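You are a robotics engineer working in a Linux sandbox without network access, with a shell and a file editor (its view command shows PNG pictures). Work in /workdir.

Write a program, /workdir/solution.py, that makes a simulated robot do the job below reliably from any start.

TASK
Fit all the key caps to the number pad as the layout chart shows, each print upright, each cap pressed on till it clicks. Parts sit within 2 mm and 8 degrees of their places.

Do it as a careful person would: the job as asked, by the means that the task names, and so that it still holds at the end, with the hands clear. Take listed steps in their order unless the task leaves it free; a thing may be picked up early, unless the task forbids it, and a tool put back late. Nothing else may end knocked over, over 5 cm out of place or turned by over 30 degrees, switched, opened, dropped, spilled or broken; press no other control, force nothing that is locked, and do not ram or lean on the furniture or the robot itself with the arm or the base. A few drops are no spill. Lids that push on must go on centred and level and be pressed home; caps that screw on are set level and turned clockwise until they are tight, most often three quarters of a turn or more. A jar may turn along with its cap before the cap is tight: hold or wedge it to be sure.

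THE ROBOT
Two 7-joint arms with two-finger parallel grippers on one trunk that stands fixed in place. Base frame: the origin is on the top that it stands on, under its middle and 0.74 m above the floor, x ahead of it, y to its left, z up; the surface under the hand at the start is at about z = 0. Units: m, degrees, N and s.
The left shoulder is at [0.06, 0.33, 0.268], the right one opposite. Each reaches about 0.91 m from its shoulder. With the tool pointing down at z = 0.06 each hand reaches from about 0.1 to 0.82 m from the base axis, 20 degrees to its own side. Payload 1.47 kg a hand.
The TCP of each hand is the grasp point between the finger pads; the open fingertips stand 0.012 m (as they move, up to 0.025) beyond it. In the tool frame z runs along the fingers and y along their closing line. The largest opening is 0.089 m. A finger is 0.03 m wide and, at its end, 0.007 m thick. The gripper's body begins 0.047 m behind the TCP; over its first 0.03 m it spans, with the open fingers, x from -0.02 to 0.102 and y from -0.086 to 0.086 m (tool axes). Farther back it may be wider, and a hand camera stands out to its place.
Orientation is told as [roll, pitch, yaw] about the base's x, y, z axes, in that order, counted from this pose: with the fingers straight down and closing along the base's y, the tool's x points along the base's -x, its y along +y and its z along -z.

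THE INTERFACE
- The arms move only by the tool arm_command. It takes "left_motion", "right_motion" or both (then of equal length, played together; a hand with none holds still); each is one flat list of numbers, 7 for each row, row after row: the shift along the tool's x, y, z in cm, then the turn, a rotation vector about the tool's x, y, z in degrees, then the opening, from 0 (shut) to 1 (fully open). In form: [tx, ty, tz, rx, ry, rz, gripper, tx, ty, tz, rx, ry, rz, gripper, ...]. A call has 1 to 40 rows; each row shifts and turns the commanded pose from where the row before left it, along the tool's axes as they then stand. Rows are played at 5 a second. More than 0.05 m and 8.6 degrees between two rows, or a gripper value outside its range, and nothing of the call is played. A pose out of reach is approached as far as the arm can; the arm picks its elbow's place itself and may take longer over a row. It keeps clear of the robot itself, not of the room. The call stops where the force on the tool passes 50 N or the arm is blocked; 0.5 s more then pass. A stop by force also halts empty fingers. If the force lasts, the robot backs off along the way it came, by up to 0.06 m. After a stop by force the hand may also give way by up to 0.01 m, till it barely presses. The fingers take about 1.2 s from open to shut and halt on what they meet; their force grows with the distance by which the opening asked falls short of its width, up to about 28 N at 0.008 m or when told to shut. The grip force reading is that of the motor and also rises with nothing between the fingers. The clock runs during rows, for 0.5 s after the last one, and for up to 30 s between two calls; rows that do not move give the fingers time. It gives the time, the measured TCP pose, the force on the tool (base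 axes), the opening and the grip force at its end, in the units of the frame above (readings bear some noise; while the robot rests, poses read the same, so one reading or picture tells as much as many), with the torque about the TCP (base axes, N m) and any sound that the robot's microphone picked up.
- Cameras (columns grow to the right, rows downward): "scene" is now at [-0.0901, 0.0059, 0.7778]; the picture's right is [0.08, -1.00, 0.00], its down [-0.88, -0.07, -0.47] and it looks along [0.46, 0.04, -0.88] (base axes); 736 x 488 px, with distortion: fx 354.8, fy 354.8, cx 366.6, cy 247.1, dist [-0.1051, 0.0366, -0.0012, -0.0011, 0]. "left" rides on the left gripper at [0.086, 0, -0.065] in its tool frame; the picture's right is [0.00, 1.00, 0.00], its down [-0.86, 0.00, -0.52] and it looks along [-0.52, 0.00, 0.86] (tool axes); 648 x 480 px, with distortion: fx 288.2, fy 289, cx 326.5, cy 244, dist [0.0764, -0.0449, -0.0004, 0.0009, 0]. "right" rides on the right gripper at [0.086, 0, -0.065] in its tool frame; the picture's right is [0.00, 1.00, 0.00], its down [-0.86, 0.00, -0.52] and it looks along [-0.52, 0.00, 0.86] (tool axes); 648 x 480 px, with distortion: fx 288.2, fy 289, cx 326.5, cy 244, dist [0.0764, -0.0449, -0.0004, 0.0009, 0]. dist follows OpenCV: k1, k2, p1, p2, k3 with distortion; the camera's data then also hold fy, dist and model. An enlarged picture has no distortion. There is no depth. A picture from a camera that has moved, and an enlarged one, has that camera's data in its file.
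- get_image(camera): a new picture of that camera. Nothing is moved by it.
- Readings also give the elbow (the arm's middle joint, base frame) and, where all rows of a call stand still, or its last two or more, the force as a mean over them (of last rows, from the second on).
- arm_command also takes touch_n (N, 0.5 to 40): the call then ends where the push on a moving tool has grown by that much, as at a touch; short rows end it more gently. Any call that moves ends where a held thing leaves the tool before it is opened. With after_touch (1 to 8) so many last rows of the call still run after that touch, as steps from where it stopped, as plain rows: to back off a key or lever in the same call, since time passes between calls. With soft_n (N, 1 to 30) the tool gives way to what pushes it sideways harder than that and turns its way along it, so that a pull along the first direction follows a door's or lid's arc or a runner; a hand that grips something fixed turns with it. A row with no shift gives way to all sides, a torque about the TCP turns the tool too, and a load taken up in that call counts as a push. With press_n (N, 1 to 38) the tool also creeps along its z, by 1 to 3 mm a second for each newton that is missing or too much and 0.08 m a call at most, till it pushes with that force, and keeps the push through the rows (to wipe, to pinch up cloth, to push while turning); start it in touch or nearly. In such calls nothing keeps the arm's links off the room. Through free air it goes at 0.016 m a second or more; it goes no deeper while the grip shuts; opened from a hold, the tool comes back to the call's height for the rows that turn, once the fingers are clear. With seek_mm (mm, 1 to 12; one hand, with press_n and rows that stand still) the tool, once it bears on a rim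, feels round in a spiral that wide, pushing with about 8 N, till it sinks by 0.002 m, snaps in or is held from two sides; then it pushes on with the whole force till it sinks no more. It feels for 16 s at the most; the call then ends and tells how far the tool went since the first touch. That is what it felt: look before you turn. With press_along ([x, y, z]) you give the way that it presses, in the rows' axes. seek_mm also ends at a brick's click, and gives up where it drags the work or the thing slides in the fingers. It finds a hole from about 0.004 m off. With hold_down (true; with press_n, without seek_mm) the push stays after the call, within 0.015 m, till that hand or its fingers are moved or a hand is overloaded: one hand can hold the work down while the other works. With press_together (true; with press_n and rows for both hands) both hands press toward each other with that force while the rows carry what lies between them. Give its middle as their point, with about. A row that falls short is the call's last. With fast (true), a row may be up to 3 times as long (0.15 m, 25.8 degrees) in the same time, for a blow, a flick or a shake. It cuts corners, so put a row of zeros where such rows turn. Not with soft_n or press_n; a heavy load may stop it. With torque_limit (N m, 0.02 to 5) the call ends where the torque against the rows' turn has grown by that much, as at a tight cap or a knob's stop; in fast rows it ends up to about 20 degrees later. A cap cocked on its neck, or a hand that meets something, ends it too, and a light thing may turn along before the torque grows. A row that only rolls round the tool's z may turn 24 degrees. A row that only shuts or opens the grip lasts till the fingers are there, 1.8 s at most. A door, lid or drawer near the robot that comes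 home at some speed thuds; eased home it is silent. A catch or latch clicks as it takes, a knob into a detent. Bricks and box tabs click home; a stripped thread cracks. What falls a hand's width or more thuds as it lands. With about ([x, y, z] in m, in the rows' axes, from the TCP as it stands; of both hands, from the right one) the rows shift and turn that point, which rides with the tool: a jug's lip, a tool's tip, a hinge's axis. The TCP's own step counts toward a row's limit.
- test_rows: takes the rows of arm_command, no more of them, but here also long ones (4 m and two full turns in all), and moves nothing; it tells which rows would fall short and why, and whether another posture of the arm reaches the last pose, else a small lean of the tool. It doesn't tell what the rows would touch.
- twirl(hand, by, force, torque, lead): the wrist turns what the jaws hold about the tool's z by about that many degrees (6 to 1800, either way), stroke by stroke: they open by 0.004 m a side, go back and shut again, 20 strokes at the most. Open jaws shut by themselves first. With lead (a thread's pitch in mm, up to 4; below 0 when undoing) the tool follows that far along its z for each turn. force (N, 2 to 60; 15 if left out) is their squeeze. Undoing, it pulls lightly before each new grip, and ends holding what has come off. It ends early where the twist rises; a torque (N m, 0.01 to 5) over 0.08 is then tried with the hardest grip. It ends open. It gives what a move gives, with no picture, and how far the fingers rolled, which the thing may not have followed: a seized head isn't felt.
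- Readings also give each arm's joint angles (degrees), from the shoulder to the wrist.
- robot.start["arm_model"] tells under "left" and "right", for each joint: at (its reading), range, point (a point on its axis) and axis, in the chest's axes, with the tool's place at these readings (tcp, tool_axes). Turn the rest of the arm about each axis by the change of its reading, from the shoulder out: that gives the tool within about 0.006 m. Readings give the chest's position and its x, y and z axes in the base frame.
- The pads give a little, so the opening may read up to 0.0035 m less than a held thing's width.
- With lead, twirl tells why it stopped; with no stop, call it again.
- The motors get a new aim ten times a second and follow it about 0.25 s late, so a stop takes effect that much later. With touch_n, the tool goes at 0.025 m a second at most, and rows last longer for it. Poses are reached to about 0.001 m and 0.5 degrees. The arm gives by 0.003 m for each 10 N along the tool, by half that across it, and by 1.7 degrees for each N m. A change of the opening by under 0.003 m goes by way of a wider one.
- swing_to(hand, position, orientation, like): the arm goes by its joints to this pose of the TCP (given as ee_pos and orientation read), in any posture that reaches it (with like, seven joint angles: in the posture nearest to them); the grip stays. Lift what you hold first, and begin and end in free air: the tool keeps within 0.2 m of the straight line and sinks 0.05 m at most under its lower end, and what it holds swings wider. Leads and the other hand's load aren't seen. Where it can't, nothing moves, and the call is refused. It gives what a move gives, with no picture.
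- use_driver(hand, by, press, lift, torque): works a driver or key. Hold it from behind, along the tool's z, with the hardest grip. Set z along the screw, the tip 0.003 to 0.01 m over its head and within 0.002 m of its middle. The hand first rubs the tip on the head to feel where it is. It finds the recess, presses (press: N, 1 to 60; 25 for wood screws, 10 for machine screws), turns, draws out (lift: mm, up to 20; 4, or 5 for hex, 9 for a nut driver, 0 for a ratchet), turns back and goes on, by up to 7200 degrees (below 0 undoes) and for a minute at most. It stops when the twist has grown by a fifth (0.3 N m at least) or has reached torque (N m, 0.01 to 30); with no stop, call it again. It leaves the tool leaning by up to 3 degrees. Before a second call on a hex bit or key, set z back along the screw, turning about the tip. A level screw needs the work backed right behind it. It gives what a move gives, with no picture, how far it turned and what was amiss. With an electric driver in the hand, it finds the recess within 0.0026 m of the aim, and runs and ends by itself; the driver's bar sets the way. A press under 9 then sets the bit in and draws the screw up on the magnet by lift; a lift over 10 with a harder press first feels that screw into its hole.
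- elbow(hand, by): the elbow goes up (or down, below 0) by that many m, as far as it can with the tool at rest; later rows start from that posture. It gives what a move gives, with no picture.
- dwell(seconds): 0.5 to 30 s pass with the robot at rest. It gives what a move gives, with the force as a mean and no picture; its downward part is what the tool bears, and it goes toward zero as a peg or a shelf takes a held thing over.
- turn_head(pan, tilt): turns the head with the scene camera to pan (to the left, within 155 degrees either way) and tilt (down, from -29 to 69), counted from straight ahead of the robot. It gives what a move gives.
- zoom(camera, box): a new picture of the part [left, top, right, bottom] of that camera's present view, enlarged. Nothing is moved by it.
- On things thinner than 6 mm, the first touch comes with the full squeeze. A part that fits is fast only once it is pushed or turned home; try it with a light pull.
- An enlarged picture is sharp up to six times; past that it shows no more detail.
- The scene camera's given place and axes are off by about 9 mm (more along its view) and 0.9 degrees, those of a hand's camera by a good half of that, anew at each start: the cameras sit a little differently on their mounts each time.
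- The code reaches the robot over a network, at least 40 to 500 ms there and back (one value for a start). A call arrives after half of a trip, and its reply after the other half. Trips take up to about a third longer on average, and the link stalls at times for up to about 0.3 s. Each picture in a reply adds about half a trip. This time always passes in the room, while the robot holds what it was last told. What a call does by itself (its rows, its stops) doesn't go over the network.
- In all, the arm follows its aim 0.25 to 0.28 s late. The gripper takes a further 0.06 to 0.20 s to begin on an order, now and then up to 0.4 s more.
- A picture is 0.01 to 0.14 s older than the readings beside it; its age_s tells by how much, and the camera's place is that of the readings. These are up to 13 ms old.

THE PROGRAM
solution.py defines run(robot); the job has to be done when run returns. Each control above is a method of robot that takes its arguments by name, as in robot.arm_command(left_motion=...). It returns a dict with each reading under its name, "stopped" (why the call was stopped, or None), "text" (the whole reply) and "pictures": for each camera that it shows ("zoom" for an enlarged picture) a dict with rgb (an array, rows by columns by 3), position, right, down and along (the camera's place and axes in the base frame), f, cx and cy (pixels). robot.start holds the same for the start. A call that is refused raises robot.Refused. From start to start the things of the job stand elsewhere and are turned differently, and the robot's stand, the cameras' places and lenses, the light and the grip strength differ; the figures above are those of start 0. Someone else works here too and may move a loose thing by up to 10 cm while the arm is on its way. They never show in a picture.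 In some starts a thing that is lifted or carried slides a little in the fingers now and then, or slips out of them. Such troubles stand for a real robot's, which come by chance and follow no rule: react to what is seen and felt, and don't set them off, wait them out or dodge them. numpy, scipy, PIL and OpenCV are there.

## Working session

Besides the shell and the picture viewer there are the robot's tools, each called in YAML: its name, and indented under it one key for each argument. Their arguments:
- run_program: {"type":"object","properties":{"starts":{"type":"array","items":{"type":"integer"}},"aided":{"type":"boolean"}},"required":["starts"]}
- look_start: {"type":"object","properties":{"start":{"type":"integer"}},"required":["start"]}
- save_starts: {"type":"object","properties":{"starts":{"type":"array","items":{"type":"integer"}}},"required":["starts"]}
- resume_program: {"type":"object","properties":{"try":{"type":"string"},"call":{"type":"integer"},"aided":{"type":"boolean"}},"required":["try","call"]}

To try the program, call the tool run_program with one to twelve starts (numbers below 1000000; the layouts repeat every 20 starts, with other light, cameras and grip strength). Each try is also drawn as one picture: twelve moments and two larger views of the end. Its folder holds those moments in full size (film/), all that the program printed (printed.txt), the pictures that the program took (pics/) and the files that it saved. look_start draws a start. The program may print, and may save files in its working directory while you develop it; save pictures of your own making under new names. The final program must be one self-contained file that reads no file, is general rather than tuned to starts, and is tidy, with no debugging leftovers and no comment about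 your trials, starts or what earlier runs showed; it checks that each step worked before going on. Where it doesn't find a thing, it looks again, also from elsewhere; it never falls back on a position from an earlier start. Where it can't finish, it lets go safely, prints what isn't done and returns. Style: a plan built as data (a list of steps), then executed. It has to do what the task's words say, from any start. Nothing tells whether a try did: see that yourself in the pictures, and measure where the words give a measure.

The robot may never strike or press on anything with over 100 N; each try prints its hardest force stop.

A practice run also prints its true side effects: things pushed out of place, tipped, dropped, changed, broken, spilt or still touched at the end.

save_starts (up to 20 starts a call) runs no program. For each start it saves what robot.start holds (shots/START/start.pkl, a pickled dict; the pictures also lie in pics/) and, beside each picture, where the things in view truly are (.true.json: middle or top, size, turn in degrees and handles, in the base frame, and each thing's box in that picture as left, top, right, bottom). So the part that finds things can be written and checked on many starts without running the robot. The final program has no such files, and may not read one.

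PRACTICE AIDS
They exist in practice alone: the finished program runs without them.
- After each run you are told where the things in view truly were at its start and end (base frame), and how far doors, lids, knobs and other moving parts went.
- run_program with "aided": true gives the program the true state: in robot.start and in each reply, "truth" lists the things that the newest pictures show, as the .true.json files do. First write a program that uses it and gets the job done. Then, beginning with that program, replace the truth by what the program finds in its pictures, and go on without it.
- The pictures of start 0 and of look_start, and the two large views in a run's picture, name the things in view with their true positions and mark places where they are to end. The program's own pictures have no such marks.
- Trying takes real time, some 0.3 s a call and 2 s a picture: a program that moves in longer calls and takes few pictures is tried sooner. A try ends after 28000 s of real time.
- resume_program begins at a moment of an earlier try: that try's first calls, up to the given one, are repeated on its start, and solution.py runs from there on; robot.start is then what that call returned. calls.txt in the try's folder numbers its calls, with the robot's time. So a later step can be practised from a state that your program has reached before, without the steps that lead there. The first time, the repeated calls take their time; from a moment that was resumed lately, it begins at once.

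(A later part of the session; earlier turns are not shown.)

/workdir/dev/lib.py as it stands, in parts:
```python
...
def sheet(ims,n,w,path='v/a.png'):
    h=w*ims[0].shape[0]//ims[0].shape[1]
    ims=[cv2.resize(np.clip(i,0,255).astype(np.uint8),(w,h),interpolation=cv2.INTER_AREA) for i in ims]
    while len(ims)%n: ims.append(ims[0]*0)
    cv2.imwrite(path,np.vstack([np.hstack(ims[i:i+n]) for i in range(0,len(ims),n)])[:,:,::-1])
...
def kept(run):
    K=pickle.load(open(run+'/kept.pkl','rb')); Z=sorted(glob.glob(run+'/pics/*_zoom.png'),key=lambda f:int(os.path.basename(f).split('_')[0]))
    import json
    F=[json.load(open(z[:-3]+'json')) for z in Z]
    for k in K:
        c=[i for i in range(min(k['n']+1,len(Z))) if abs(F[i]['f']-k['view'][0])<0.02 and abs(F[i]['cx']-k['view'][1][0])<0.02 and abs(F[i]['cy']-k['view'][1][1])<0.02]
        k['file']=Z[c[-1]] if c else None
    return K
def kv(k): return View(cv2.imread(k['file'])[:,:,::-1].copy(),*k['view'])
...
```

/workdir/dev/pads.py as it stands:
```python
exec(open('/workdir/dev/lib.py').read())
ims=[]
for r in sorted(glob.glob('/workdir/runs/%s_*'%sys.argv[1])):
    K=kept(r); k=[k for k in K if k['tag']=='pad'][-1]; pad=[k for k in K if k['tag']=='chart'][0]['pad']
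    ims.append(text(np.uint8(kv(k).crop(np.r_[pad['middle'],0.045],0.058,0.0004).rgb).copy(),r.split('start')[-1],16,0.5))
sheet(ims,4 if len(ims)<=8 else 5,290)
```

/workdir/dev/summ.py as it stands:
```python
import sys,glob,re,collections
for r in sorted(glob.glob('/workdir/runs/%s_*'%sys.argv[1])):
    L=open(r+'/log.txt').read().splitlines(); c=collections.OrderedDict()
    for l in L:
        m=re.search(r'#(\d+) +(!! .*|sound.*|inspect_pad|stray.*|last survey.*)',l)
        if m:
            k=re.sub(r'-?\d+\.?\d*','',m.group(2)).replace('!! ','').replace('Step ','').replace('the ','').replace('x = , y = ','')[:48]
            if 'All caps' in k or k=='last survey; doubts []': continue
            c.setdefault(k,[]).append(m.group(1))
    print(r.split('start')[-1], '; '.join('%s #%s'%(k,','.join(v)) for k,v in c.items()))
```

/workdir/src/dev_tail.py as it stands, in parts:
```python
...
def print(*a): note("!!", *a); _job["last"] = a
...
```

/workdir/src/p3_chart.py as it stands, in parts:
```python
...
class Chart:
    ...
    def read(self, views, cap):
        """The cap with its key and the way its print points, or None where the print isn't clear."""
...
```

run_program:
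  starts: [401,402,403,404,405,406,407,408,409,410,411,412]

```text
start 401: the program ran to its end; ended at 943 s after 616 calls; force stops 0; side effects: none; picture: runs/023_start401/film.png
truly, at the start (base frame, m): key cap middle [0.442, -0.073, 0.02], turned -16.0 degrees; key cap middle [0.47, 0.219, 0.02], turned 138.0 degrees; key cap middle [0.249, -0.119, 0.02], turned 19.0 degrees; key cap middle [0.349, 0.348, 0.006], turned -117.0 degrees; key cap middle [0.224, -0.029, 0.02], turned -125.0 degrees; key cap middle [0.188, 0.159, 0.02], turned -56.0 degrees; key cap middle [0.316, -0.363, 0.006], turned 121.0 degrees; key cap middle [0.387, 0.303, 0.02], turned 126.0 degrees; key cap middle [0.229, -0.186, 0.02], turned -105.0 degrees; key cap middle [0.312, 0.088, 0.02], turned 54.0 degrees; key cap middle [0.376, -0.125, 0.02], turned -80.0 degrees; key cap middle [0.216, 0.107, 0.02], turned -137.0 degrees; key cap middle [0.248, -0.321, 0.02], turned 126.0 degrees; key cap middle [0.185, 0.066, 0.02], turned -80.0 degrees; key cap middle [0.435, -0.297, 0.02], turned -42.0 degrees; key cap middle [0.416, 0.103, 0.02], turned 45.0 degrees
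truly, at the end (base frame, m): key cap middle [0.384, 0.028, 0.042], turned -90.0 degrees; key cap middle [0.384, 0.009, 0.042], turned -89.0 degrees; key cap middle [0.384, -0.01, 0.042], turned -90.0 degrees; key cap middle [0.384, -0.029, 0.042], turned -90.0 degrees; key cap middle [0.365, 0.028, 0.042], turned -90.0 degrees; key cap middle [0.365, 0.009, 0.042], turned -89.0 degrees; key cap middle [0.365, -0.01, 0.042], turned -90.0 degrees; key cap middle [0.355, -0.029, 0.042], turned -90.0 degrees; key cap middle [0.346, 0.028, 0.042], turned -90.0 degrees; key cap middle [0.346, 0.009, 0.042], turned -91.0 degrees; key cap middle [0.346, -0.01, 0.042], turned -90.0 degrees; key cap middle [0.327, 0.028, 0.042], turned -89.0 degrees; key cap middle [0.326, 0.009, 0.042], turned -89.0 degrees; key cap middle [0.326, -0.01, 0.042], turned -91.0 degrees; key cap middle [0.317, -0.029, 0.042], turned -90.0 degrees; key cap middle [0.307, 0.019, 0.042], turned -89.0 degrees
All caps are fitted and have clicked home.

start 402: the program ran to its end; ended at 614 s after 488 calls; force stops 0; side effects: none; picture: runs/023_start402/film.png
truly, at the start (base frame, m): key cap middle [0.199, 0.156, 0.02], turned 42.0 degrees; key cap middle [0.393, 0.269, 0.02], turned 86.0 degrees; key cap middle [0.468, -0.004, 0.02], turned 67.0 degrees; key cap middle [0.352, 0.231, 0.02], turned 119.0 degrees; key cap middle [0.443, -0.258, 0.02], turned -112.0 degrees; key cap middle [0.485, 0.309, 0.02], turned 54.0 degrees; key cap middle [0.44, -0.136, 0.02], turned -101.0 degrees; key cap middle [0.262, 0.178, 0.02], turned -1.0 degrees; key cap middle [0.501, -0.174, 0.02], turned -120.0 degrees; key cap middle [0.206, -0.155, 0.02], turned -32.0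 degrees; key cap middle [0.428, 0.288, 0.02], turned -105.0 degrees; key cap middle [0.461, 0.366, 0.02], turned -125.0 degrees; key cap middle [0.239, 0.045, 0.02], turned -30.0 degrees; key cap middle [0.271, -0.266, 0.02], turned -45.0 degrees; key cap middle [0.492, 0.092, 0.02], turned 69.0 degrees; key cap middle [0.192, -0.003, 0.02], turned 67.0 degrees
truly, at the end (base frame, m): key cap middle [0.383, 0.079, 0.042], turned -90.0 degrees; key cap middle [0.383, 0.06, 0.042], turned -90.0 degrees; key cap middle [0.383, 0.041, 0.042], turned -90.0 degrees; key cap middle [0.383, 0.022, 0.042], turned -90.0 degrees; key cap middle [0.364, 0.079, 0.042], turned -90.0 degrees; key cap middle [0.364, 0.06, 0.042], turned -89.0 degrees; key cap middle [0.364, 0.041, 0.042], turned -90.0 degrees; key cap middle [0.355, 0.022, 0.042], turned -90.0 degrees; key cap middle [0.345, 0.079, 0.042], turned -90.0 degrees; key cap middle [0.345, 0.06, 0.042], turned -90.0 degrees; key cap middle [0.345, 0.041, 0.042], turned -91.0 degrees; key cap middle [0.326, 0.079, 0.042], turned -90.0 degrees; key cap middle [0.326, 0.06, 0.042], turned -90.0 degrees; key cap middle [0.326, 0.041, 0.042], turned -90.0 degrees; key cap middle [0.317, 0.022, 0.042], turned -90.0 degrees; key cap middle [0.307, 0.069, 0.042], turned -90.0 degrees
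All caps are fitted and have clicked home.

start 403: the program ran to its end; ended at 1092 s after 848 calls; force stops 0; side effects: pad one on the floor; picture: runs/023_start403/film.png
truly, at the start (base frame, m): key cap middle [0.182, 0.208, 0.02], turned 113.0 degrees; key cap middle [0.23, 0.158, 0.02], turned 179.0 degrees; key cap middle [0.402, 0.158, 0.02], turned 157.0 degrees; key cap middle [0.218, 0.221, 0.02], turned -96.0 degrees; key cap middle [0.288, -0.365, 0.02], turned 159.0 degrees; key cap middle [0.384, 0.256, 0.02], turned 0.0 degrees; key cap middle [0.284, -0.278, 0.02], turned -27.0 degrees; key cap middle [0.445, 0.073, 0.02], turned -115.0 degrees; key cap middle [0.472, -0.218, 0.02], turned -41.0 degrees; key cap middle [0.238, 0.273, 0.02], turned 91.0 degrees; key cap middle [0.467, 0.217, 0.02], turned 75.0 degrees; key cap middle [0.233, -0.163, 0.02], turned -37.0 degrees; key cap middle [0.2, 0.081, 0.02], turned 173.0 degrees; key cap middle [0.19, -0.1, 0.02], turned 41.0 degrees; key cap middle [0.447, -0.064, 0.02], turned 18.0 degrees; key cap middle [0.222, 0.026, 0.02], turned -59.0 degrees
truly, at the end (base frame, m): key cap middle [0.384, -0.022, 0.042], turned -92.0 degrees; key cap middle [0.384, -0.041, 0.042], turned -90.0 degrees; key cap middle [0.384, -0.06, 0.042], turned -91.0 degrees; key cap middle [0.384, -0.079, 0.042], turned -89.0 degrees; key cap middle [0.365, -0.022, 0.042], turned -90.0 degrees; key cap middle [0.365, -0.041, 0.042], turned -90.0 degrees; key cap middle [0.365, -0.06, 0.042], turned -90.0 degrees; key cap middle [0.355, -0.079, 0.042], turned -90.0 degrees; key cap middle [0.346, -0.022, 0.042], turned -90.0 degrees; key cap middle [0.346, -0.041, 0.042], turned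 -90.0 degrees; key cap middle [0.346, -0.06, 0.042], turned -90.0 degrees; key cap middle [0.327, -0.041, 0.042], turned -90.0 degrees; key cap middle [0.327, -0.06, 0.042], turned -92.0 degrees; key cap middle [0.317, -0.079, 0.042], turned -90.0 degrees; key cap middle [0.307, -0.031, 0.043], turned -90.0 degrees; key cap middle [0.307, -0.06, 0.042], turned -90.0 degrees
Not fitted: the key in row 4, column 1.

start 404: the program ran to its end; ended at 927 s after 647 calls; force stops 0; side effects: none; picture: runs/023_start404/film.png
truly, at the start (base frame, m): key cap middle [0.461, 0.28, 0.02], turned -36.0 degrees; key cap middle [0.436, 0.328, 0.02], turned 82.0 degrees; key cap middle [0.224, 0.308, 0.02], turned -5.0 degrees; key cap middle [0.401, 0.288, 0.02], turned -129.0 degrees; key cap middle [0.413, -0.156, 0.02], turned 97.0 degrees; key cap middle [0.272, 0.249, 0.02], turned 36.0 degrees; key cap middle [0.232, -0.01, 0.02], turned -51.0 degrees; key cap middle [0.148, 0.236, 0.006], turned -15.0 degrees; key cap middle [0.22, -0.064, 0.02], turned 34.0 degrees; key cap middle [0.493, 0.208, 0.02], turned 87.0 degrees; key cap middle [0.403, 0.394, 0.006], turned -64.0 degrees; key cap middle [0.243, 0.052, 0.02], turned -76.0 degrees; key cap middle [0.47, -0.023, 0.02], turned -124.0 degrees; key cap middle [0.294, -0.262, 0.02], turned -81.0 degrees; key cap middle [0.384, -0.308, 0.006], turned -100.0 degrees; key cap middle [0.451, -0.2, 0.02], turned -30.0 degrees
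truly, at the end (base frame, m): key cap middle [0.383, 0.079, 0.042], turned -89.0 degrees; key cap middle [0.383, 0.06, 0.042], turned -90.0 degrees; key cap middle [0.383, 0.041, 0.042], turned -90.0 degrees; key cap middle [0.383, 0.022, 0.042], turned -90.0 degrees; key cap middle [0.364, 0.079, 0.042], turned -88.0 degrees; key cap middle [0.364, 0.06, 0.042], turned -90.0 degrees; key cap middle [0.364, 0.041, 0.042], turned -90.0 degrees; key cap middle [0.354, 0.022, 0.042], turned -91.0 degrees; key cap middle [0.345, 0.079, 0.042], turned -90.0 degrees; key cap middle [0.345, 0.06, 0.042], turned -91.0 degrees; key cap middle [0.345, 0.041, 0.042], turned -90.0 degrees; key cap middle [0.326, 0.079, 0.042], turned -90.0 degrees; key cap middle [0.326, 0.06, 0.042], turned -90.0 degrees; key cap middle [0.326, 0.041, 0.042], turned -90.0 degrees; key cap middle [0.316, 0.022, 0.042], turned -91.0 degrees; key cap middle [0.307, 0.069, 0.042], turned -90.0 degrees
All caps are fitted and have clicked home.

start 405: the program ran to its end; ended at 608 s after 491 calls; force stops 0; side effects: none; picture: runs/023_start405/film.png
truly, at the start (base frame, m): key cap middle [0.217, 0.273, 0.02], turned -9.0 degrees; key cap middle [0.196, -0.03, 0.02], turned 162.0 degrees; key cap middle [0.248, -0.1, 0.02], turned -31.0 degrees; key cap middle [0.392, 0.125, 0.02], turned 172.0 degrees; key cap middle [0.424, -0.208, 0.02], turned -76.0 degrees; key cap middle [0.409, 0.225, 0.02], turned -105.0 degrees; key cap middle [0.491, -0.18, 0.02], turned 47.0 degrees; key cap middle [0.327, 0.192, 0.02], turned -162.0 degrees; key cap middle [0.485, -0.328, 0.02], turned 45.0 degrees; key cap middle [0.491, 0.12, 0.02], turned 42.0 degrees;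 key cap middle [0.495, 0.203, 0.02], turned 158.0 degrees; key cap middle [0.261, 0.1, 0.02], turned -79.0 degrees; key cap middle [0.189, 0.038, 0.02], turned -159.0 degrees; key cap middle [0.439, -0.029, 0.02], turned -136.0 degrees; key cap middle [0.382, -0.182, 0.02], turned 137.0 degrees; key cap middle [0.382, -0.253, 0.02], turned -48.0 degrees
truly, at the end (base frame, m): key cap middle [0.384, -0.021, 0.042], turned -90.0 degrees; key cap middle [0.384, -0.04, 0.042], turned -90.0 degrees; key cap middle [0.384, -0.059, 0.042], turned -90.0 degrees; key cap middle [0.384, -0.079, 0.042], turned -90.0 degrees; key cap middle [0.365, -0.021, 0.042], turned -90.0 degrees; key cap middle [0.365, -0.04, 0.042], turned -90.0 degrees; key cap middle [0.365, -0.059, 0.042], turned -90.0 degrees; key cap middle [0.355, -0.078, 0.042], turned -90.0 degrees; key cap middle [0.346, -0.021, 0.042], turned -90.0 degrees; key cap middle [0.346, -0.04, 0.042], turned -90.0 degrees; key cap middle [0.346, -0.059, 0.042], turned -89.0 degrees; key cap middle [0.327, -0.021, 0.042], turned -90.0 degrees; key cap middle [0.327, -0.04, 0.042], turned -92.0 degrees; key cap middle [0.327, -0.059, 0.042], turned -91.0 degrees; key cap middle [0.317, -0.078, 0.042], turned -90.0 degrees; key cap middle [0.308, -0.031, 0.043], turned -90.0 degrees
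All caps are fitted and have clicked home.

start 406: the program ran to its end; ended at 857 s after 526 calls; force stops 0; side effects: none; picture: runs/023_start406/film.png
truly, at the start (base frame, m): key cap middle [0.205, 0.188, 0.02], turned -9.0 degrees; key cap middle [0.302, 0.325, 0.02], turned -117.0 degrees; key cap middle [0.222, 0.022, 0.02], turned 121.0 degrees; key cap middle [0.25, 0.23, 0.02], turned 54.0 degrees; key cap middle [0.382, -0.255, 0.02], turned -35.0 degrees; key cap middle [0.483, 0.331, 0.02], turned -79.0 degrees; key cap middle [0.389, -0.158, 0.02], turned -82.0 degrees; key cap middle [0.278, -0.104, 0.02], turned -67.0 degrees; key cap middle [0.21, -0.162, 0.02], turned 3.0 degrees; key cap middle [0.221, -0.039, 0.02], turned -75.0 degrees; key cap middle [0.449, -0.004, 0.02], turned 160.0 degrees; key cap middle [0.213, 0.084, 0.02], turned 149.0 degrees; key cap middle [0.182, -0.016, 0.02], turned 76.0 degrees; key cap middle [0.181, 0.137, 0.02], turned -145.0 degrees; key cap middle [0.303, -0.315, 0.006], turned 100.0 degrees; key cap middle [0.188, -0.247, 0.02], turned -26.0 degrees
truly, at the end (base frame, m): key cap middle [0.384, 0.079, 0.042], turned -90.0 degrees; key cap middle [0.384, 0.06, 0.042], turned -90.0 degrees; key cap middle [0.384, 0.041, 0.042], turned -90.0 degrees; key cap middle [0.384, 0.021, 0.042], turned -90.0 degrees; key cap middle [0.365, 0.079, 0.042], turned -90.0 degrees; key cap middle [0.365, 0.06, 0.042], turned -90.0 degrees; key cap middle [0.365, 0.041, 0.042], turned -90.0 degrees; key cap middle [0.355, 0.021, 0.042], turned -90.0 degrees; key cap middle [0.346, 0.079, 0.042], turned -90.0 degrees; key cap middle [0.346, 0.06, 0.042], turned -90.0 degrees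; key cap middle [0.346, 0.041, 0.042], turned -90.0 degrees; key cap middle [0.327, 0.079, 0.042], turned -91.0 degrees; key cap middle [0.327, 0.06, 0.042], turned -90.0 degrees; key cap middle [0.327, 0.041, 0.042], turned -90.0 degrees; key cap middle [0.317, 0.022, 0.042], turned -90.0 degrees; key cap middle [0.308, 0.069, 0.043], turned -90.0 degrees
All caps are fitted and have clicked home.

start 407: the program ran to its end; ended at 932 s after 687 calls; force stops 0; side effects: none; picture: runs/023_start407/film.png
truly, at the start (base frame, m): key cap middle [0.473, 0.079, 0.02], turned -147.0 degrees; key cap middle [0.166, -0.055, 0.006], turned -136.0 degrees; key cap middle [0.314, 0.166, 0.02], turned -105.0 degrees; key cap middle [0.372, 0.022, 0.02], turned -95.0 degrees; key cap middle [0.492, -0.248, 0.02], turned -86.0 degrees; key cap middle [0.151, 0.083, 0.006], turned 85.0 degrees; key cap middle [0.262, -0.368, 0.02], turned -104.0 degrees; key cap middle [0.426, -0.141, 0.02], turned 70.0 degrees; key cap middle [0.438, -0.296, 0.02], turned -150.0 degrees; key cap middle [0.364, 0.239, 0.02], turned -100.0 degrees; key cap middle [0.292, 0.248, 0.02], turned 133.0 degrees; key cap middle [0.406, 0.158, 0.02], turned 100.0 degrees; key cap middle [0.366, 0.092, 0.02], turned 45.0 degrees; key cap middle [0.299, -0.33, 0.02], turned -96.0 degrees; key cap middle [0.469, -0.369, 0.02], turned 132.0 degrees; key cap middle [0.395, -0.394, 0.014], turned -90.0 degrees
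truly, at the end (base frame, m): key cap middle [0.384, -0.022, 0.042], turned -91.0 degrees; key cap middle [0.384, -0.041, 0.042], turned -90.0 degrees; key cap middle [0.384, -0.06, 0.043], turned -90.0 degrees; key cap middle [0.384, -0.079, 0.042], turned -90.0 degrees; key cap middle [0.365, -0.022, 0.042], turned -89.0 degrees; key cap middle [0.365, -0.041, 0.042], turned -90.0 degrees; key cap middle [0.365, -0.06, 0.042], turned -91.0 degrees; key cap middle [0.355, -0.079, 0.042], turned -90.0 degrees; key cap middle [0.346, -0.022, 0.042], turned -90.0 degrees; key cap middle [0.346, -0.041, 0.042], turned -90.0 degrees; key cap middle [0.346, -0.06, 0.042], turned -91.0 degrees; key cap middle [0.327, -0.022, 0.042], turned -90.0 degrees; key cap middle [0.327, -0.041, 0.042], turned -90.0 degrees; key cap middle [0.327, -0.06, 0.042], turned -90.0 degrees; key cap middle [0.317, -0.079, 0.042], turned -89.0 degrees; key cap middle [0.308, -0.031, 0.042], turned -90.0 degrees
All caps are fitted and have clicked home.

start 408: the program ran to its end; ended at 946 s after 549 calls; force stops 0; side effects: none; picture: runs/023_start408/film.png
truly, at the start (base frame, m): key cap middle [0.346, 0.259, 0.02], turned -138.0 degrees; key cap middle [0.481, 0.104, 0.02], turned 34.0 degrees; key cap middle [0.497, 0.214, 0.02], turned -37.0 degrees; key cap middle [0.205, 0.234, 0.02], turned 84.0 degrees; key cap middle [0.233, -0.229, 0.02], turned -68.0 degrees; key cap middle [0.159, 0.117, 0.008], turned 122.0 degrees; key cap middle [0.385, -0.19, 0.02], turned -12.0 degrees; key cap middle [0.367, 0.339, 0.02], turned 125.0 degrees; key cap middle [0.484, 0.026, 0.02], turned -110.0 degrees; key cap middle [0.502, -0.108, 0.02], turned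 -131.0 degrees; key cap middle [0.24, 0.198, 0.02], turned 90.0 degrees; key cap middle [0.267, 0.372, 0.02], turned -93.0 degrees; key cap middle [0.22, -0.004, 0.02], turned 154.0 degrees; key cap middle [0.484, -0.234, 0.02], turned 57.0 degrees; key cap middle [0.353, -0.272, 0.02], turned -13.0 degrees; key cap middle [0.395, -0.073, 0.02], turned 10.0 degrees
truly, at the end (base frame, m): key cap middle [0.384, 0.078, 0.042], turned -90.0 degrees; key cap middle [0.384, 0.059, 0.042], turned -90.0 degrees; key cap middle [0.384, 0.04, 0.042], turned -90.0 degrees; key cap middle [0.384, 0.021, 0.042], turned -91.0 degrees; key cap middle [0.365, 0.079, 0.043], turned -90.0 degrees; key cap middle [0.365, 0.059, 0.042], turned -93.0 degrees; key cap middle [0.365, 0.04, 0.042], turned -91.0 degrees; key cap middle [0.355, 0.021, 0.042], turned -91.0 degrees; key cap middle [0.346, 0.078, 0.043], turned -90.0 degrees; key cap middle [0.346, 0.059, 0.042], turned -89.0 degrees; key cap middle [0.346, 0.04, 0.042], turned -90.0 degrees; key cap middle [0.327, 0.078, 0.043], turned -90.0 degrees; key cap middle [0.327, 0.059, 0.042], turned -90.0 degrees; key cap middle [0.327, 0.04, 0.042], turned -90.0 degrees; key cap middle [0.317, 0.021, 0.042], turned -90.0 degrees; key cap middle [0.308, 0.069, 0.042], turned -90.0 degrees
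All caps are fitted and have clicked home.

start 409: the program ran to its end; ended at 861 s after 511 calls; force stops 0; side effects: none; picture: runs/023_start409/film.png
truly, at the start (base frame, m): key cap middle [0.202, 0.038, 0.02], turned 149.0 degrees; key cap middle [0.376, 0.248, 0.02], turned -12.0 degrees; key cap middle [0.232, -0.127, 0.02], turned 46.0 degrees; key cap middle [0.454, 0.014, 0.02], turned -24.0 degrees; key cap middle [0.224, -0.339, 0.02], turned 48.0 degrees; key cap middle [0.502, -0.107, 0.02], turned -98.0 degrees; key cap middle [0.409, -0.189, 0.02], turned 8.0 degrees; key cap middle [0.203, 0.179, 0.02], turned -150.0 degrees; key cap middle [0.438, -0.048, 0.02], turned 47.0 degrees; key cap middle [0.198, -0.028, 0.02], turned -159.0 degrees; key cap middle [0.446, -0.098, 0.02], turned 3.0 degrees; key cap middle [0.313, 0.092, 0.02], turned -8.0 degrees; key cap middle [0.228, 0.082, 0.02], turned 59.0 degrees; key cap middle [0.337, 0.058, 0.02], turned -104.0 degrees; key cap middle [0.336, -0.282, 0.02], turned -142.0 degrees; key cap middle [0.249, -0.295, 0.02], turned -45.0 degrees
truly, at the end (base frame, m): key cap middle [0.383, -0.022, 0.042], turned -90.0 degrees; key cap middle [0.383, -0.041, 0.042], turned -90.0 degrees; key cap middle [0.384, -0.06, 0.042], turned -90.0 degrees; key cap middle [0.384, -0.079, 0.042], turned -89.0 degrees; key cap middle [0.364, -0.022, 0.042], turned -89.0 degrees; key cap middle [0.364, -0.041, 0.042], turned -89.0 degrees; key cap middle [0.364, -0.06, 0.042], turned -90.0 degrees; key cap middle [0.355, -0.079, 0.042], turned -89.0 degrees; key cap middle [0.345, -0.022, 0.042], turned -90.0 degrees; key cap middle [0.345, -0.041, 0.042], turned -89.0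 degrees; key cap middle [0.345, -0.06, 0.042], turned -90.0 degrees; key cap middle [0.326, -0.022, 0.042], turned -90.0 degrees; key cap middle [0.326, -0.041, 0.042], turned -90.0 degrees; key cap middle [0.326, -0.06, 0.042], turned -89.0 degrees; key cap middle [0.317, -0.079, 0.042], turned -90.0 degrees; key cap middle [0.307, -0.031, 0.043], turned -90.0 degrees
All caps are fitted and have clicked home.

start 410: the program ran to its end; ended at 910 s after 589 calls; force stops 0; side effects: none; picture: runs/023_start410/film.png
truly, at the start (base frame, m): key cap middle [0.191, 0.21, 0.02], turned 135.0 degrees; key cap middle [0.41, -0.131, 0.02], turned -89.0 degrees; key cap middle [0.471, 0.081, 0.02], turned -83.0 degrees; key cap middle [0.441, 0.122, 0.02], turned 6.0 degrees; key cap middle [0.196, -0.307, 0.02], turned 46.0 degrees; key cap middle [0.374, 0.244, 0.02], turned 169.0 degrees; key cap middle [0.181, -0.198, 0.02], turned -23.0 degrees; key cap middle [0.471, 0.235, 0.02], turned 148.0 degrees; key cap middle [0.378, -0.398, 0.008], turned 88.0 degrees; key cap middle [0.203, 0.079, 0.02], turned -156.0 degrees; key cap middle [0.501, 0.122, 0.02], turned 89.0 degrees; key cap middle [0.201, 0.245, 0.02], turned -92.0 degrees; key cap middle [0.232, -0.243, 0.02], turned -92.0 degrees; key cap middle [0.218, -0.209, 0.02], turned 132.0 degrees; key cap middle [0.414, -0.405, 0.008], turned -92.0 degrees; key cap middle [0.466, -0.045, 0.02], turned -95.0 degrees
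truly, at the end (base frame, m): key cap middle [0.384, -0.022, 0.042], turned -90.0 degrees; key cap middle [0.384, -0.041, 0.042], turned -90.0 degrees; key cap middle [0.384, -0.06, 0.042], turned -89.0 degrees; key cap middle [0.384, -0.079, 0.042], turned -90.0 degrees; key cap middle [0.365, -0.022, 0.042], turned -90.0 degrees; key cap middle [0.365, -0.041, 0.042], turned -90.0 degrees; key cap middle [0.365, -0.06, 0.042], turned -90.0 degrees; key cap middle [0.355, -0.079, 0.042], turned -89.0 degrees; key cap middle [0.346, -0.022, 0.042], turned -90.0 degrees; key cap middle [0.346, -0.041, 0.042], turned -90.0 degrees; key cap middle [0.346, -0.06, 0.042], turned -90.0 degrees; key cap middle [0.327, -0.022, 0.042], turned -90.0 degrees; key cap middle [0.327, -0.041, 0.042], turned -91.0 degrees; key cap middle [0.326, -0.06, 0.042], turned -90.0 degrees; key cap middle [0.317, -0.079, 0.042], turned -89.0 degrees; key cap middle [0.307, -0.031, 0.042], turned -87.0 degrees
All caps are fitted and have clicked home.

start 411: the program ran to its end; ended at 929 s after 724 calls; force stops 0; side effects: none; picture: runs/023_start411/film.png
truly, at the start (base frame, m): key cap middle [0.181, 0.207, 0.02], turned 33.0 degrees; key cap middle [0.248, 0.006, 0.02], turned 86.0 degrees; key cap middle [0.2, 0.168, 0.02], turned -82.0 degrees; key cap middle [0.461, 0.145, 0.02], turned 126.0 degrees; key cap middle [0.248, -0.344, 0.006], turned 166.0 degrees; key cap middle [0.229, 0.292, 0.02], turned -150.0 degrees; key cap middle [0.231, -0.253, 0.02], turned 115.0 degrees; key cap middle [0.439, 0.219, 0.02], turned -116.0 degrees; key cap middle [0.474, -0.272, 0.02], turned -26.0 degrees; key cap middle [0.356, 0.256, 0.02], turned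 10.0 degrees; key cap middle [0.298, 0.125, 0.02], turned 163.0 degrees; key cap middle [0.387, 0.166, 0.02], turned 178.0 degrees; key cap middle [0.191, 0.02, 0.02], turned -49.0 degrees; key cap middle [0.353, 0.113, 0.02], turned 84.0 degrees; key cap middle [0.332, -0.311, 0.02], turned -100.0 degrees; key cap middle [0.392, -0.205, 0.02], turned 6.0 degrees
truly, at the end (base frame, m): key cap middle [0.383, 0.028, 0.042], turned -90.0 degrees; key cap middle [0.383, 0.009, 0.042], turned -90.0 degrees; key cap middle [0.383, -0.01, 0.042], turned -92.0 degrees; key cap middle [0.383, -0.029, 0.042], turned -90.0 degrees; key cap middle [0.364, 0.028, 0.042], turned -89.0 degrees; key cap middle [0.364, 0.009, 0.042], turned -91.0 degrees; key cap middle [0.364, -0.01, 0.042], turned -90.0 degrees; key cap middle [0.355, -0.029, 0.042], turned -90.0 degrees; key cap middle [0.345, 0.028, 0.042], turned -90.0 degrees; key cap middle [0.345, 0.009, 0.042], turned -90.0 degrees; key cap middle [0.345, -0.01, 0.042], turned -90.0 degrees; key cap middle [0.326, 0.028, 0.042], turned -90.0 degrees; key cap middle [0.326, 0.009, 0.042], turned -90.0 degrees; key cap middle [0.326, -0.01, 0.042], turned -89.0 degrees; key cap middle [0.317, -0.029, 0.042], turned -90.0 degrees; key cap middle [0.307, 0.019, 0.042], turned -92.0 degrees
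All caps are fitted and have clicked home.

start 412: the program ran to its end; ended at 534 s after 378 calls; force stops 0; side effects: none; picture: runs/023_start412/film.png
truly, at the start (base frame, m): key cap middle [0.389, -0.062, 0.02], turned -111.0 degrees; key cap middle [0.273, 0.074, 0.02], turned 16.0 degrees; key cap middle [0.186, 0.053, 0.02], turned -132.0 degrees; key cap middle [0.39, 0.034, 0.02], turned 179.0 degrees; key cap middle [0.413, -0.109, 0.02], turned 1.0 degrees; key cap middle [0.132, 0.239, 0.02], turned -53.0 degrees; key cap middle [0.394, -0.173, 0.02], turned 107.0 degrees; key cap middle [0.389, 0.26, 0.02], turned -164.0 degrees; key cap middle [0.453, -0.218, 0.02], turned -159.0 degrees; key cap middle [0.343, 0.309, 0.02], turned -38.0 degrees; key cap middle [0.112, 0.158, 0.008], turned 179.0 degrees; key cap middle [0.176, 0.256, 0.02], turned 3.0 degrees; key cap middle [0.22, -0.297, 0.02], turned -148.0 degrees; key cap middle [0.345, -0.24, 0.02], turned 169.0 degrees; key cap middle [0.203, -0.345, 0.014], turned 130.0 degrees; key cap middle [0.338, 0.091, 0.02], turned -38.0 degrees
truly, at the end (base frame, m): key cap middle [0.389, -0.062, 0.02], turned -111.0 degrees; key cap middle [0.273, 0.074, 0.02], turned 16.0 degrees; key cap middle [0.186, 0.053, 0.02], turned -132.0 degrees; key cap middle [0.39, 0.034, 0.02], turned 179.0 degrees; key cap middle [0.413, -0.109, 0.02], turned 1.0 degrees; key cap middle [0.132, 0.239, 0.02], turned -53.0 degrees; key cap middle [0.394, -0.173, 0.02], turned 107.0 degrees; key cap middle [0.389, 0.26, 0.02], turned -164.0 degrees; key cap middle [0.453, -0.218, 0.02], turned -159.0 degrees; key cap middle [0.343, 0.309, 0.02], turned -38.0 degrees; key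 cap middle [0.112, 0.158, 0.008], turned 179.0 degrees; key cap middle [0.176, 0.256, 0.02], turned 3.0 degrees; key cap middle [0.22, -0.297, 0.02], turned -148.0 degrees; key cap middle [0.345, -0.24, 0.02], turned 169.0 degrees; key cap middle [0.203, -0.345, 0.014], turned 130.0 degrees; key cap middle [0.338, 0.091, 0.02], turned -38.0 degrees
Not fitted: the key in row 1, column 1; the key in row 1, column 2; the key in row 1, column 3; the key in row 1, column 4; the key in row 2, column 1; the key in row 2, column 2; the key in row 2, column 3; the key in row 2, column 4; the key in row 3, column 1; the key in row 3, column 2; the key in row 3, column 3; the key in row 4, column 1; the key in row 4, column 2; the key in row 4, column 3; the key in row 4, column 4; the key in row 5, column 1; the key in row 5, column 3.
```

```bash
cd /workdir; python dev/summ.py 023; grep -H -A1 -E "pressed (0\.[8-9]|1\.)" runs/023_*/log.txt | cut -c15-90; python dev/pads.py 023
```

```text
401 carry: cap slipped out of fingers. #50,97,326,417; carry: cap has moved in fingers. #545
402 
403 inspect: no cap lies at  now. #277,688,803,843; sound heard: thud #287; carry: cap slipped out of fingers. #287,400,488,511; pick: fingers shut to  mm, not on cap's  mm. #441; put_down: cap slipped out of fingers. #622; inspect: left arm stopped: stopped in row  (left #661; sound heard: thud, thud, thud #687; inspect: left arm stopped: out of reach. #774; Not fitted: key in row , column  #848
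404 sound heard: thud #320; carry: cap slipped out of fingers. #320,454; put_down: cap slipped out of fingers. #480
405 pick: fingers shut to  mm, not on cap's  mm. #77; carry: cap has moved in fingers. #456
406 carry: cap has moved in fingers. #367
407 inspect: no cap lies at  now. #70,73,564; carry: cap has moved in fingers. #113; pick: fingers shut to  mm, not on cap's  mm. #162; pick: fingers met something on their way to a ca #574
408 
409 carry: cap has moved in fingers. #117
410 carry: right arm stopped: out of reach. #317; put_down: there is no free place for cap. #377
411 carry: cap slipped out of fingers. #131,506,646; inspect_pad #143; stray (array([,   ,  ]), , ) #149; pick: fingers shut to  mm, not on cap's  mm. #405; seat: cap slipped out of fingers. #432; inspect: no cap lies at  now. #491; sound heard: thud #646
412 sight_stems: left camera can't be calibrated on  #22,47,72,97,122,147,172,197,222,247,272,297,322,347,372; Not fitted: key in row , column ; key in row , c #378
403/log.txt:  94 #69   pressed 1.2 pitch 0 snaps 1
403/log.txt: 100 #73   pressed 1.5 pitch 10 snaps 0
403/log.txt: 106 #77   pressed 1.5 pitch 10 snaps 0
403/log.txt- 106 #77 inspect left [444.46  73.49  19.92] tilt 0 score 1.09 a

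405/log.txt: 478 #393   pressed 1.3 pitch 0 snaps 1
405/log.txt: 483 #397   pressed 1.6 pitch 10 snaps 0
405/log.txt: 489 #401   pressed 1.3 pitch 10 snaps 0
405/log.txt- 489 #401 inspect right [ 485.87 -328.07   19.94] tilt 0 score 0

406/log.txt: 168 #106   pressed 1.2 pitch 0 snaps 1
406/log.txt: 175 #110   pressed 1.3 pitch 10 snaps 0
406/log.txt: 182 #114   pressed 1.3 pitch 10 snaps 0
406/log.txt- 182 #114 inspect left [181.4  137.34  19.95] tilt 0 score 0.83 

406/log.txt: 223 #141   pressed 1.3 pitch 0 snaps 0
406/log.txt- 230 #145   pressed 0.4 pitch 10 snaps 1

406/log.txt: 405 #253   pressed 1.4 pitch 0 snaps 1
406/log.txt: 411 #257   pressed 1.5 pitch 10 snaps 0
406/log.txt: 418 #261   pressed 1.4 pitch 10 snaps 0
406/log.txt- 422 #264 inspect right [449.11  -4.37  19.95] tilt 0 score 0.92

407/log.txt: 263 #202   pressed 1.3 pitch 0 snaps 1
407/log.txt: 271 #208   pressed 1.4 pitch 10 snaps 0
407/log.txt: 278 #212   pressed 1.7 pitch 10 snaps 0
407/log.txt- 278 #212 inspect left [ 201.95 -241.96   19.95] tilt 0 score 0.

407/log.txt: 467 #352   pressed 1.2 pitch 0 snaps 0
407/log.txt- 476 #358   pressed 0.1 pitch 10 snaps 1

407/log.txt: 853 #631   pressed 1.3 pitch 0 snaps 0
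407/log.txt- 860 #636   pressed 0.3 pitch 10 snaps 1

408/log.txt: 111 #65   pressed 1.3 pitch 0 snaps 1
408/log.txt: 118 #69   pressed 1.2 pitch 10 snaps 0
408/log.txt: 125 #73   pressed 1.6 pitch 10 snaps 0
408/log.txt- 125 #73 inspect left [481.15 103.82  19.94] tilt 0 score 0.98 a

408/log.txt: 390 #227   pressed 1.1 pitch 0 snaps 1
408/log.txt: 399 #231   pressed 1.5 pitch 10 snaps 0
408/log.txt: 406 #235   pressed 1.5 pitch 10 snaps 0
408/log.txt- 406 #235 inspect left [267.17 372.3   19.94] tilt 0 score 0.71 

408/log.txt: 476 #278   pressed 1.4 pitch 0 snaps 1
408/log.txt: 484 #282   pressed 1.2 pitch 10 snaps 0
408/log.txt: 491 #286   pressed 1.3 pitch 10 snaps 0
408/log.txt- 491 #286 inspect left [158.38 117.06   8.03] tilt 97 score 0.90

409/log.txt: 336 #201   pressed 1.4 pitch 0 snaps 1
409/log.txt: 345 #206   pressed 1.5 pitch 10 snaps 0
409/log.txt: 352 #210   pressed 1.4 pitch 10 snaps 0
409/log.txt- 352 #210 inspect left [373.82 247.85  19.92] tilt 0 score 0.99 

409/log.txt: 544 #316   pressed 1.2 pitch 0 snaps 0
409/log.txt- 551 #320   pressed 0.3 pitch 10 snaps 1Traceback (most recent call last):
  File "/workdir/dev/pads.py", line 4, in <module>
    K=kept(r); k=[k for k in K if k['tag']=='pad'][-1]; pad=[k for k in K if k['tag']=='chart'][0]['pad']
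                 ~~~~~~~~~~~~~~~~~~~~~~~~~~~~~~~~~^^^^
IndexError: list index out of range
```

View /workdir/v/a.png

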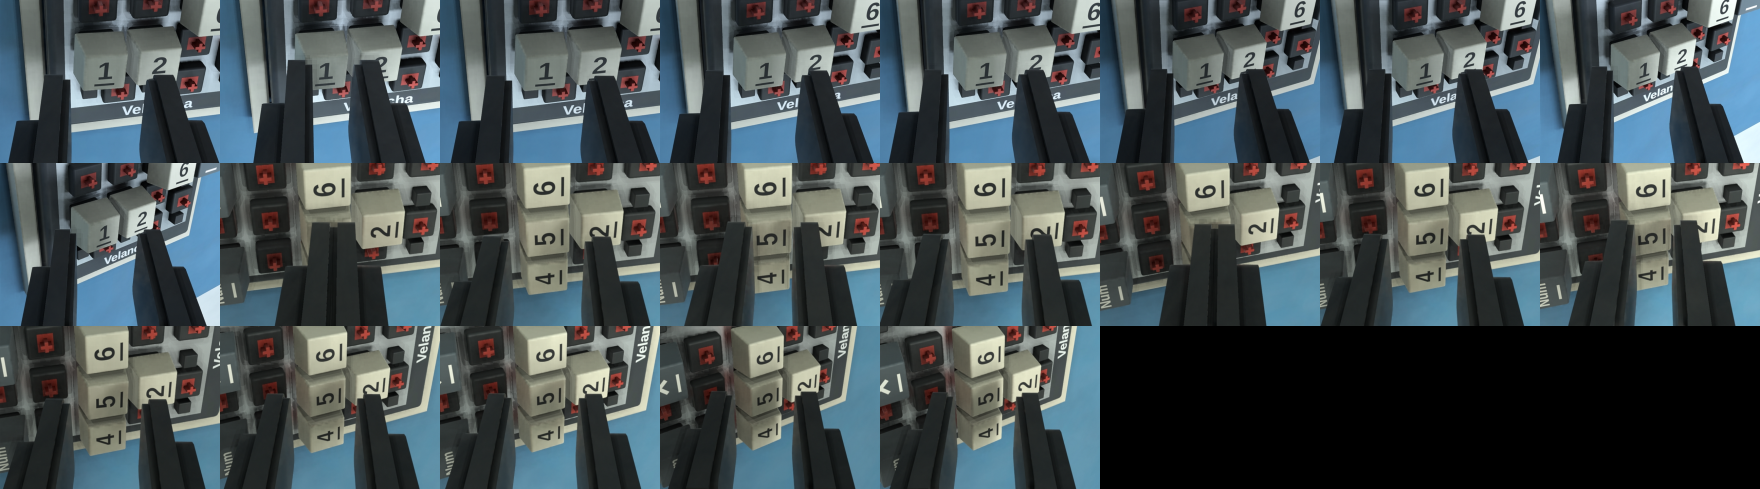

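```bash
cd /workdir; head -12 runs/023_start412/log.txt | cut -c1-200; python - <<'E'
exec(open('dev/lib.py').read())
K=kept('runs/023_start412'); print([k['count'] for k in K[:10]])
sheet([kv(k).rgb for k in K[:6]],3,520)
E
grep -n -A14 -m1 "#622" runs/023_start403/log.txt | cut -c1-200; echo; grep -B8 -m1 "#622" runs/023_start403/log.txt | cut -c1-200
```

```text
  25 #16 calib left [307.26   4.89] 0.98 3.58
  28 #19 calib left [306.83   3.31] 0.68 3.06
  33 #22 calib left [305.12   3.95] 0.49 7.05
  33 #22 !! Step sight_stems: the left camera can't be calibrated on the stems.
  60 #41 calib left [307.14   4.93] 1.77 2.77
  63 #44 calib left [306.39   3.1 ] 1.18 1.96
  68 #47 calib left [305.19   3.79] 0.51 6.92
  68 #47 !! Step sight_stems: the left camera can't be calibrated on the stems.
  95 #66 calib left [307.15   4.54] 1.51 3.26
  98 #69 calib left [306.9    3.16] 1.12 2.89
 103 #72 calib left [305.15   3.94] 0.5 6.6
 103 #72 !! Step sight_stems: the left camera can't be calibrated on the stems.
[12, 14, 10, 11, 17, 12, 14, 10, 11, 17]
167: 876 #622 !! Step put_down: the cap slipped out of the fingers.
168- 885 #627 pad watch [1.   0.01] 0.0 0.98
169- 885 #634 survey 16 fitted; doubts [] loose [ 0.12  0.04  0.01 -0.02]
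170- 885 #635 pad watch [1.   0.01] 0.0 0.98
171- 885 #642 survey 16 fitted; doubts [] loose [0.12 0.02 0.01 0.01]
172- 885 #643 pad watch [1.   0.01] 0.0 0.98
173- 885 #656 survey 16 fitted; doubts [] loose [0.23 0.13 0.1  0.07]
174- 885 #656 inspect left [ 4.06 39.14  5.95] tilt 0 score 0.23 again 0
175- 885 #657   test left hand would fall short: row 21 (row 21: the arm would meet the robot's body; short by 0.026 m and 6.0 degrees; no clear posture reaches the last p
176- 885 #658   test left hand would fall short: row 21 (row 21: the arm would meet the robot's body; short by 0.024 m and 3.0 degrees; no clear posture reaches the last p
177- 885 #659   test left hand would fall short: row 21 (row 21: the arm would meet the robot's body; short by 0.014 m and 1.0 degrees; no clear posture reaches the last p
178- 914 #661 !! Step inspect: the left arm stopped: stopped in row 20 (left hand): the arm was blocked (arm near the robot's body); the commanded pose is now the measured one.
179- 920 #666 pad watch [1.   0.01] 0.0 0.98
180- 920 #679 survey 16 fitted; doubts [] loose [0.2  0.14 0.08 0.07]
181- 920 #679 inspect right [ 4.18 39.14  5.95] tilt 0 score 0.20 again 1

 830 #590   held [-0.89 -0.    0.01] lean 0.7 score 0.80 key 9 0.96/0.81 w 0.0152
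 838 #597   seat miss [ 0.63 -0.33 -3.17] w 0.0152 snaps 0
 842 #600   on stem [0.46 0.21] tilt 1.5 yaw -0.8 score 0.65 key 9 9 0.97/0.82
 849 #605   pressed 0.2 pitch 0 snaps 1
 849 #605 inspect right [204.05 -94.59  19.95] tilt 180 score 1.04 again 0
 855 #609   first [203.71 -94.05  19.87] tilt 180 score 1.12 key False 0.97/0.82 others []
 859 #612   two views [203.65 -94.01  19.96] tilt 180 score 1.02
 859 #613   grasp cost 12.9 yaw -145 pitch -10 [-6.   -0.   26.71] 25 60 key None
 876 #622 !! Step put_down: the cap slipped out of the fingers.
```

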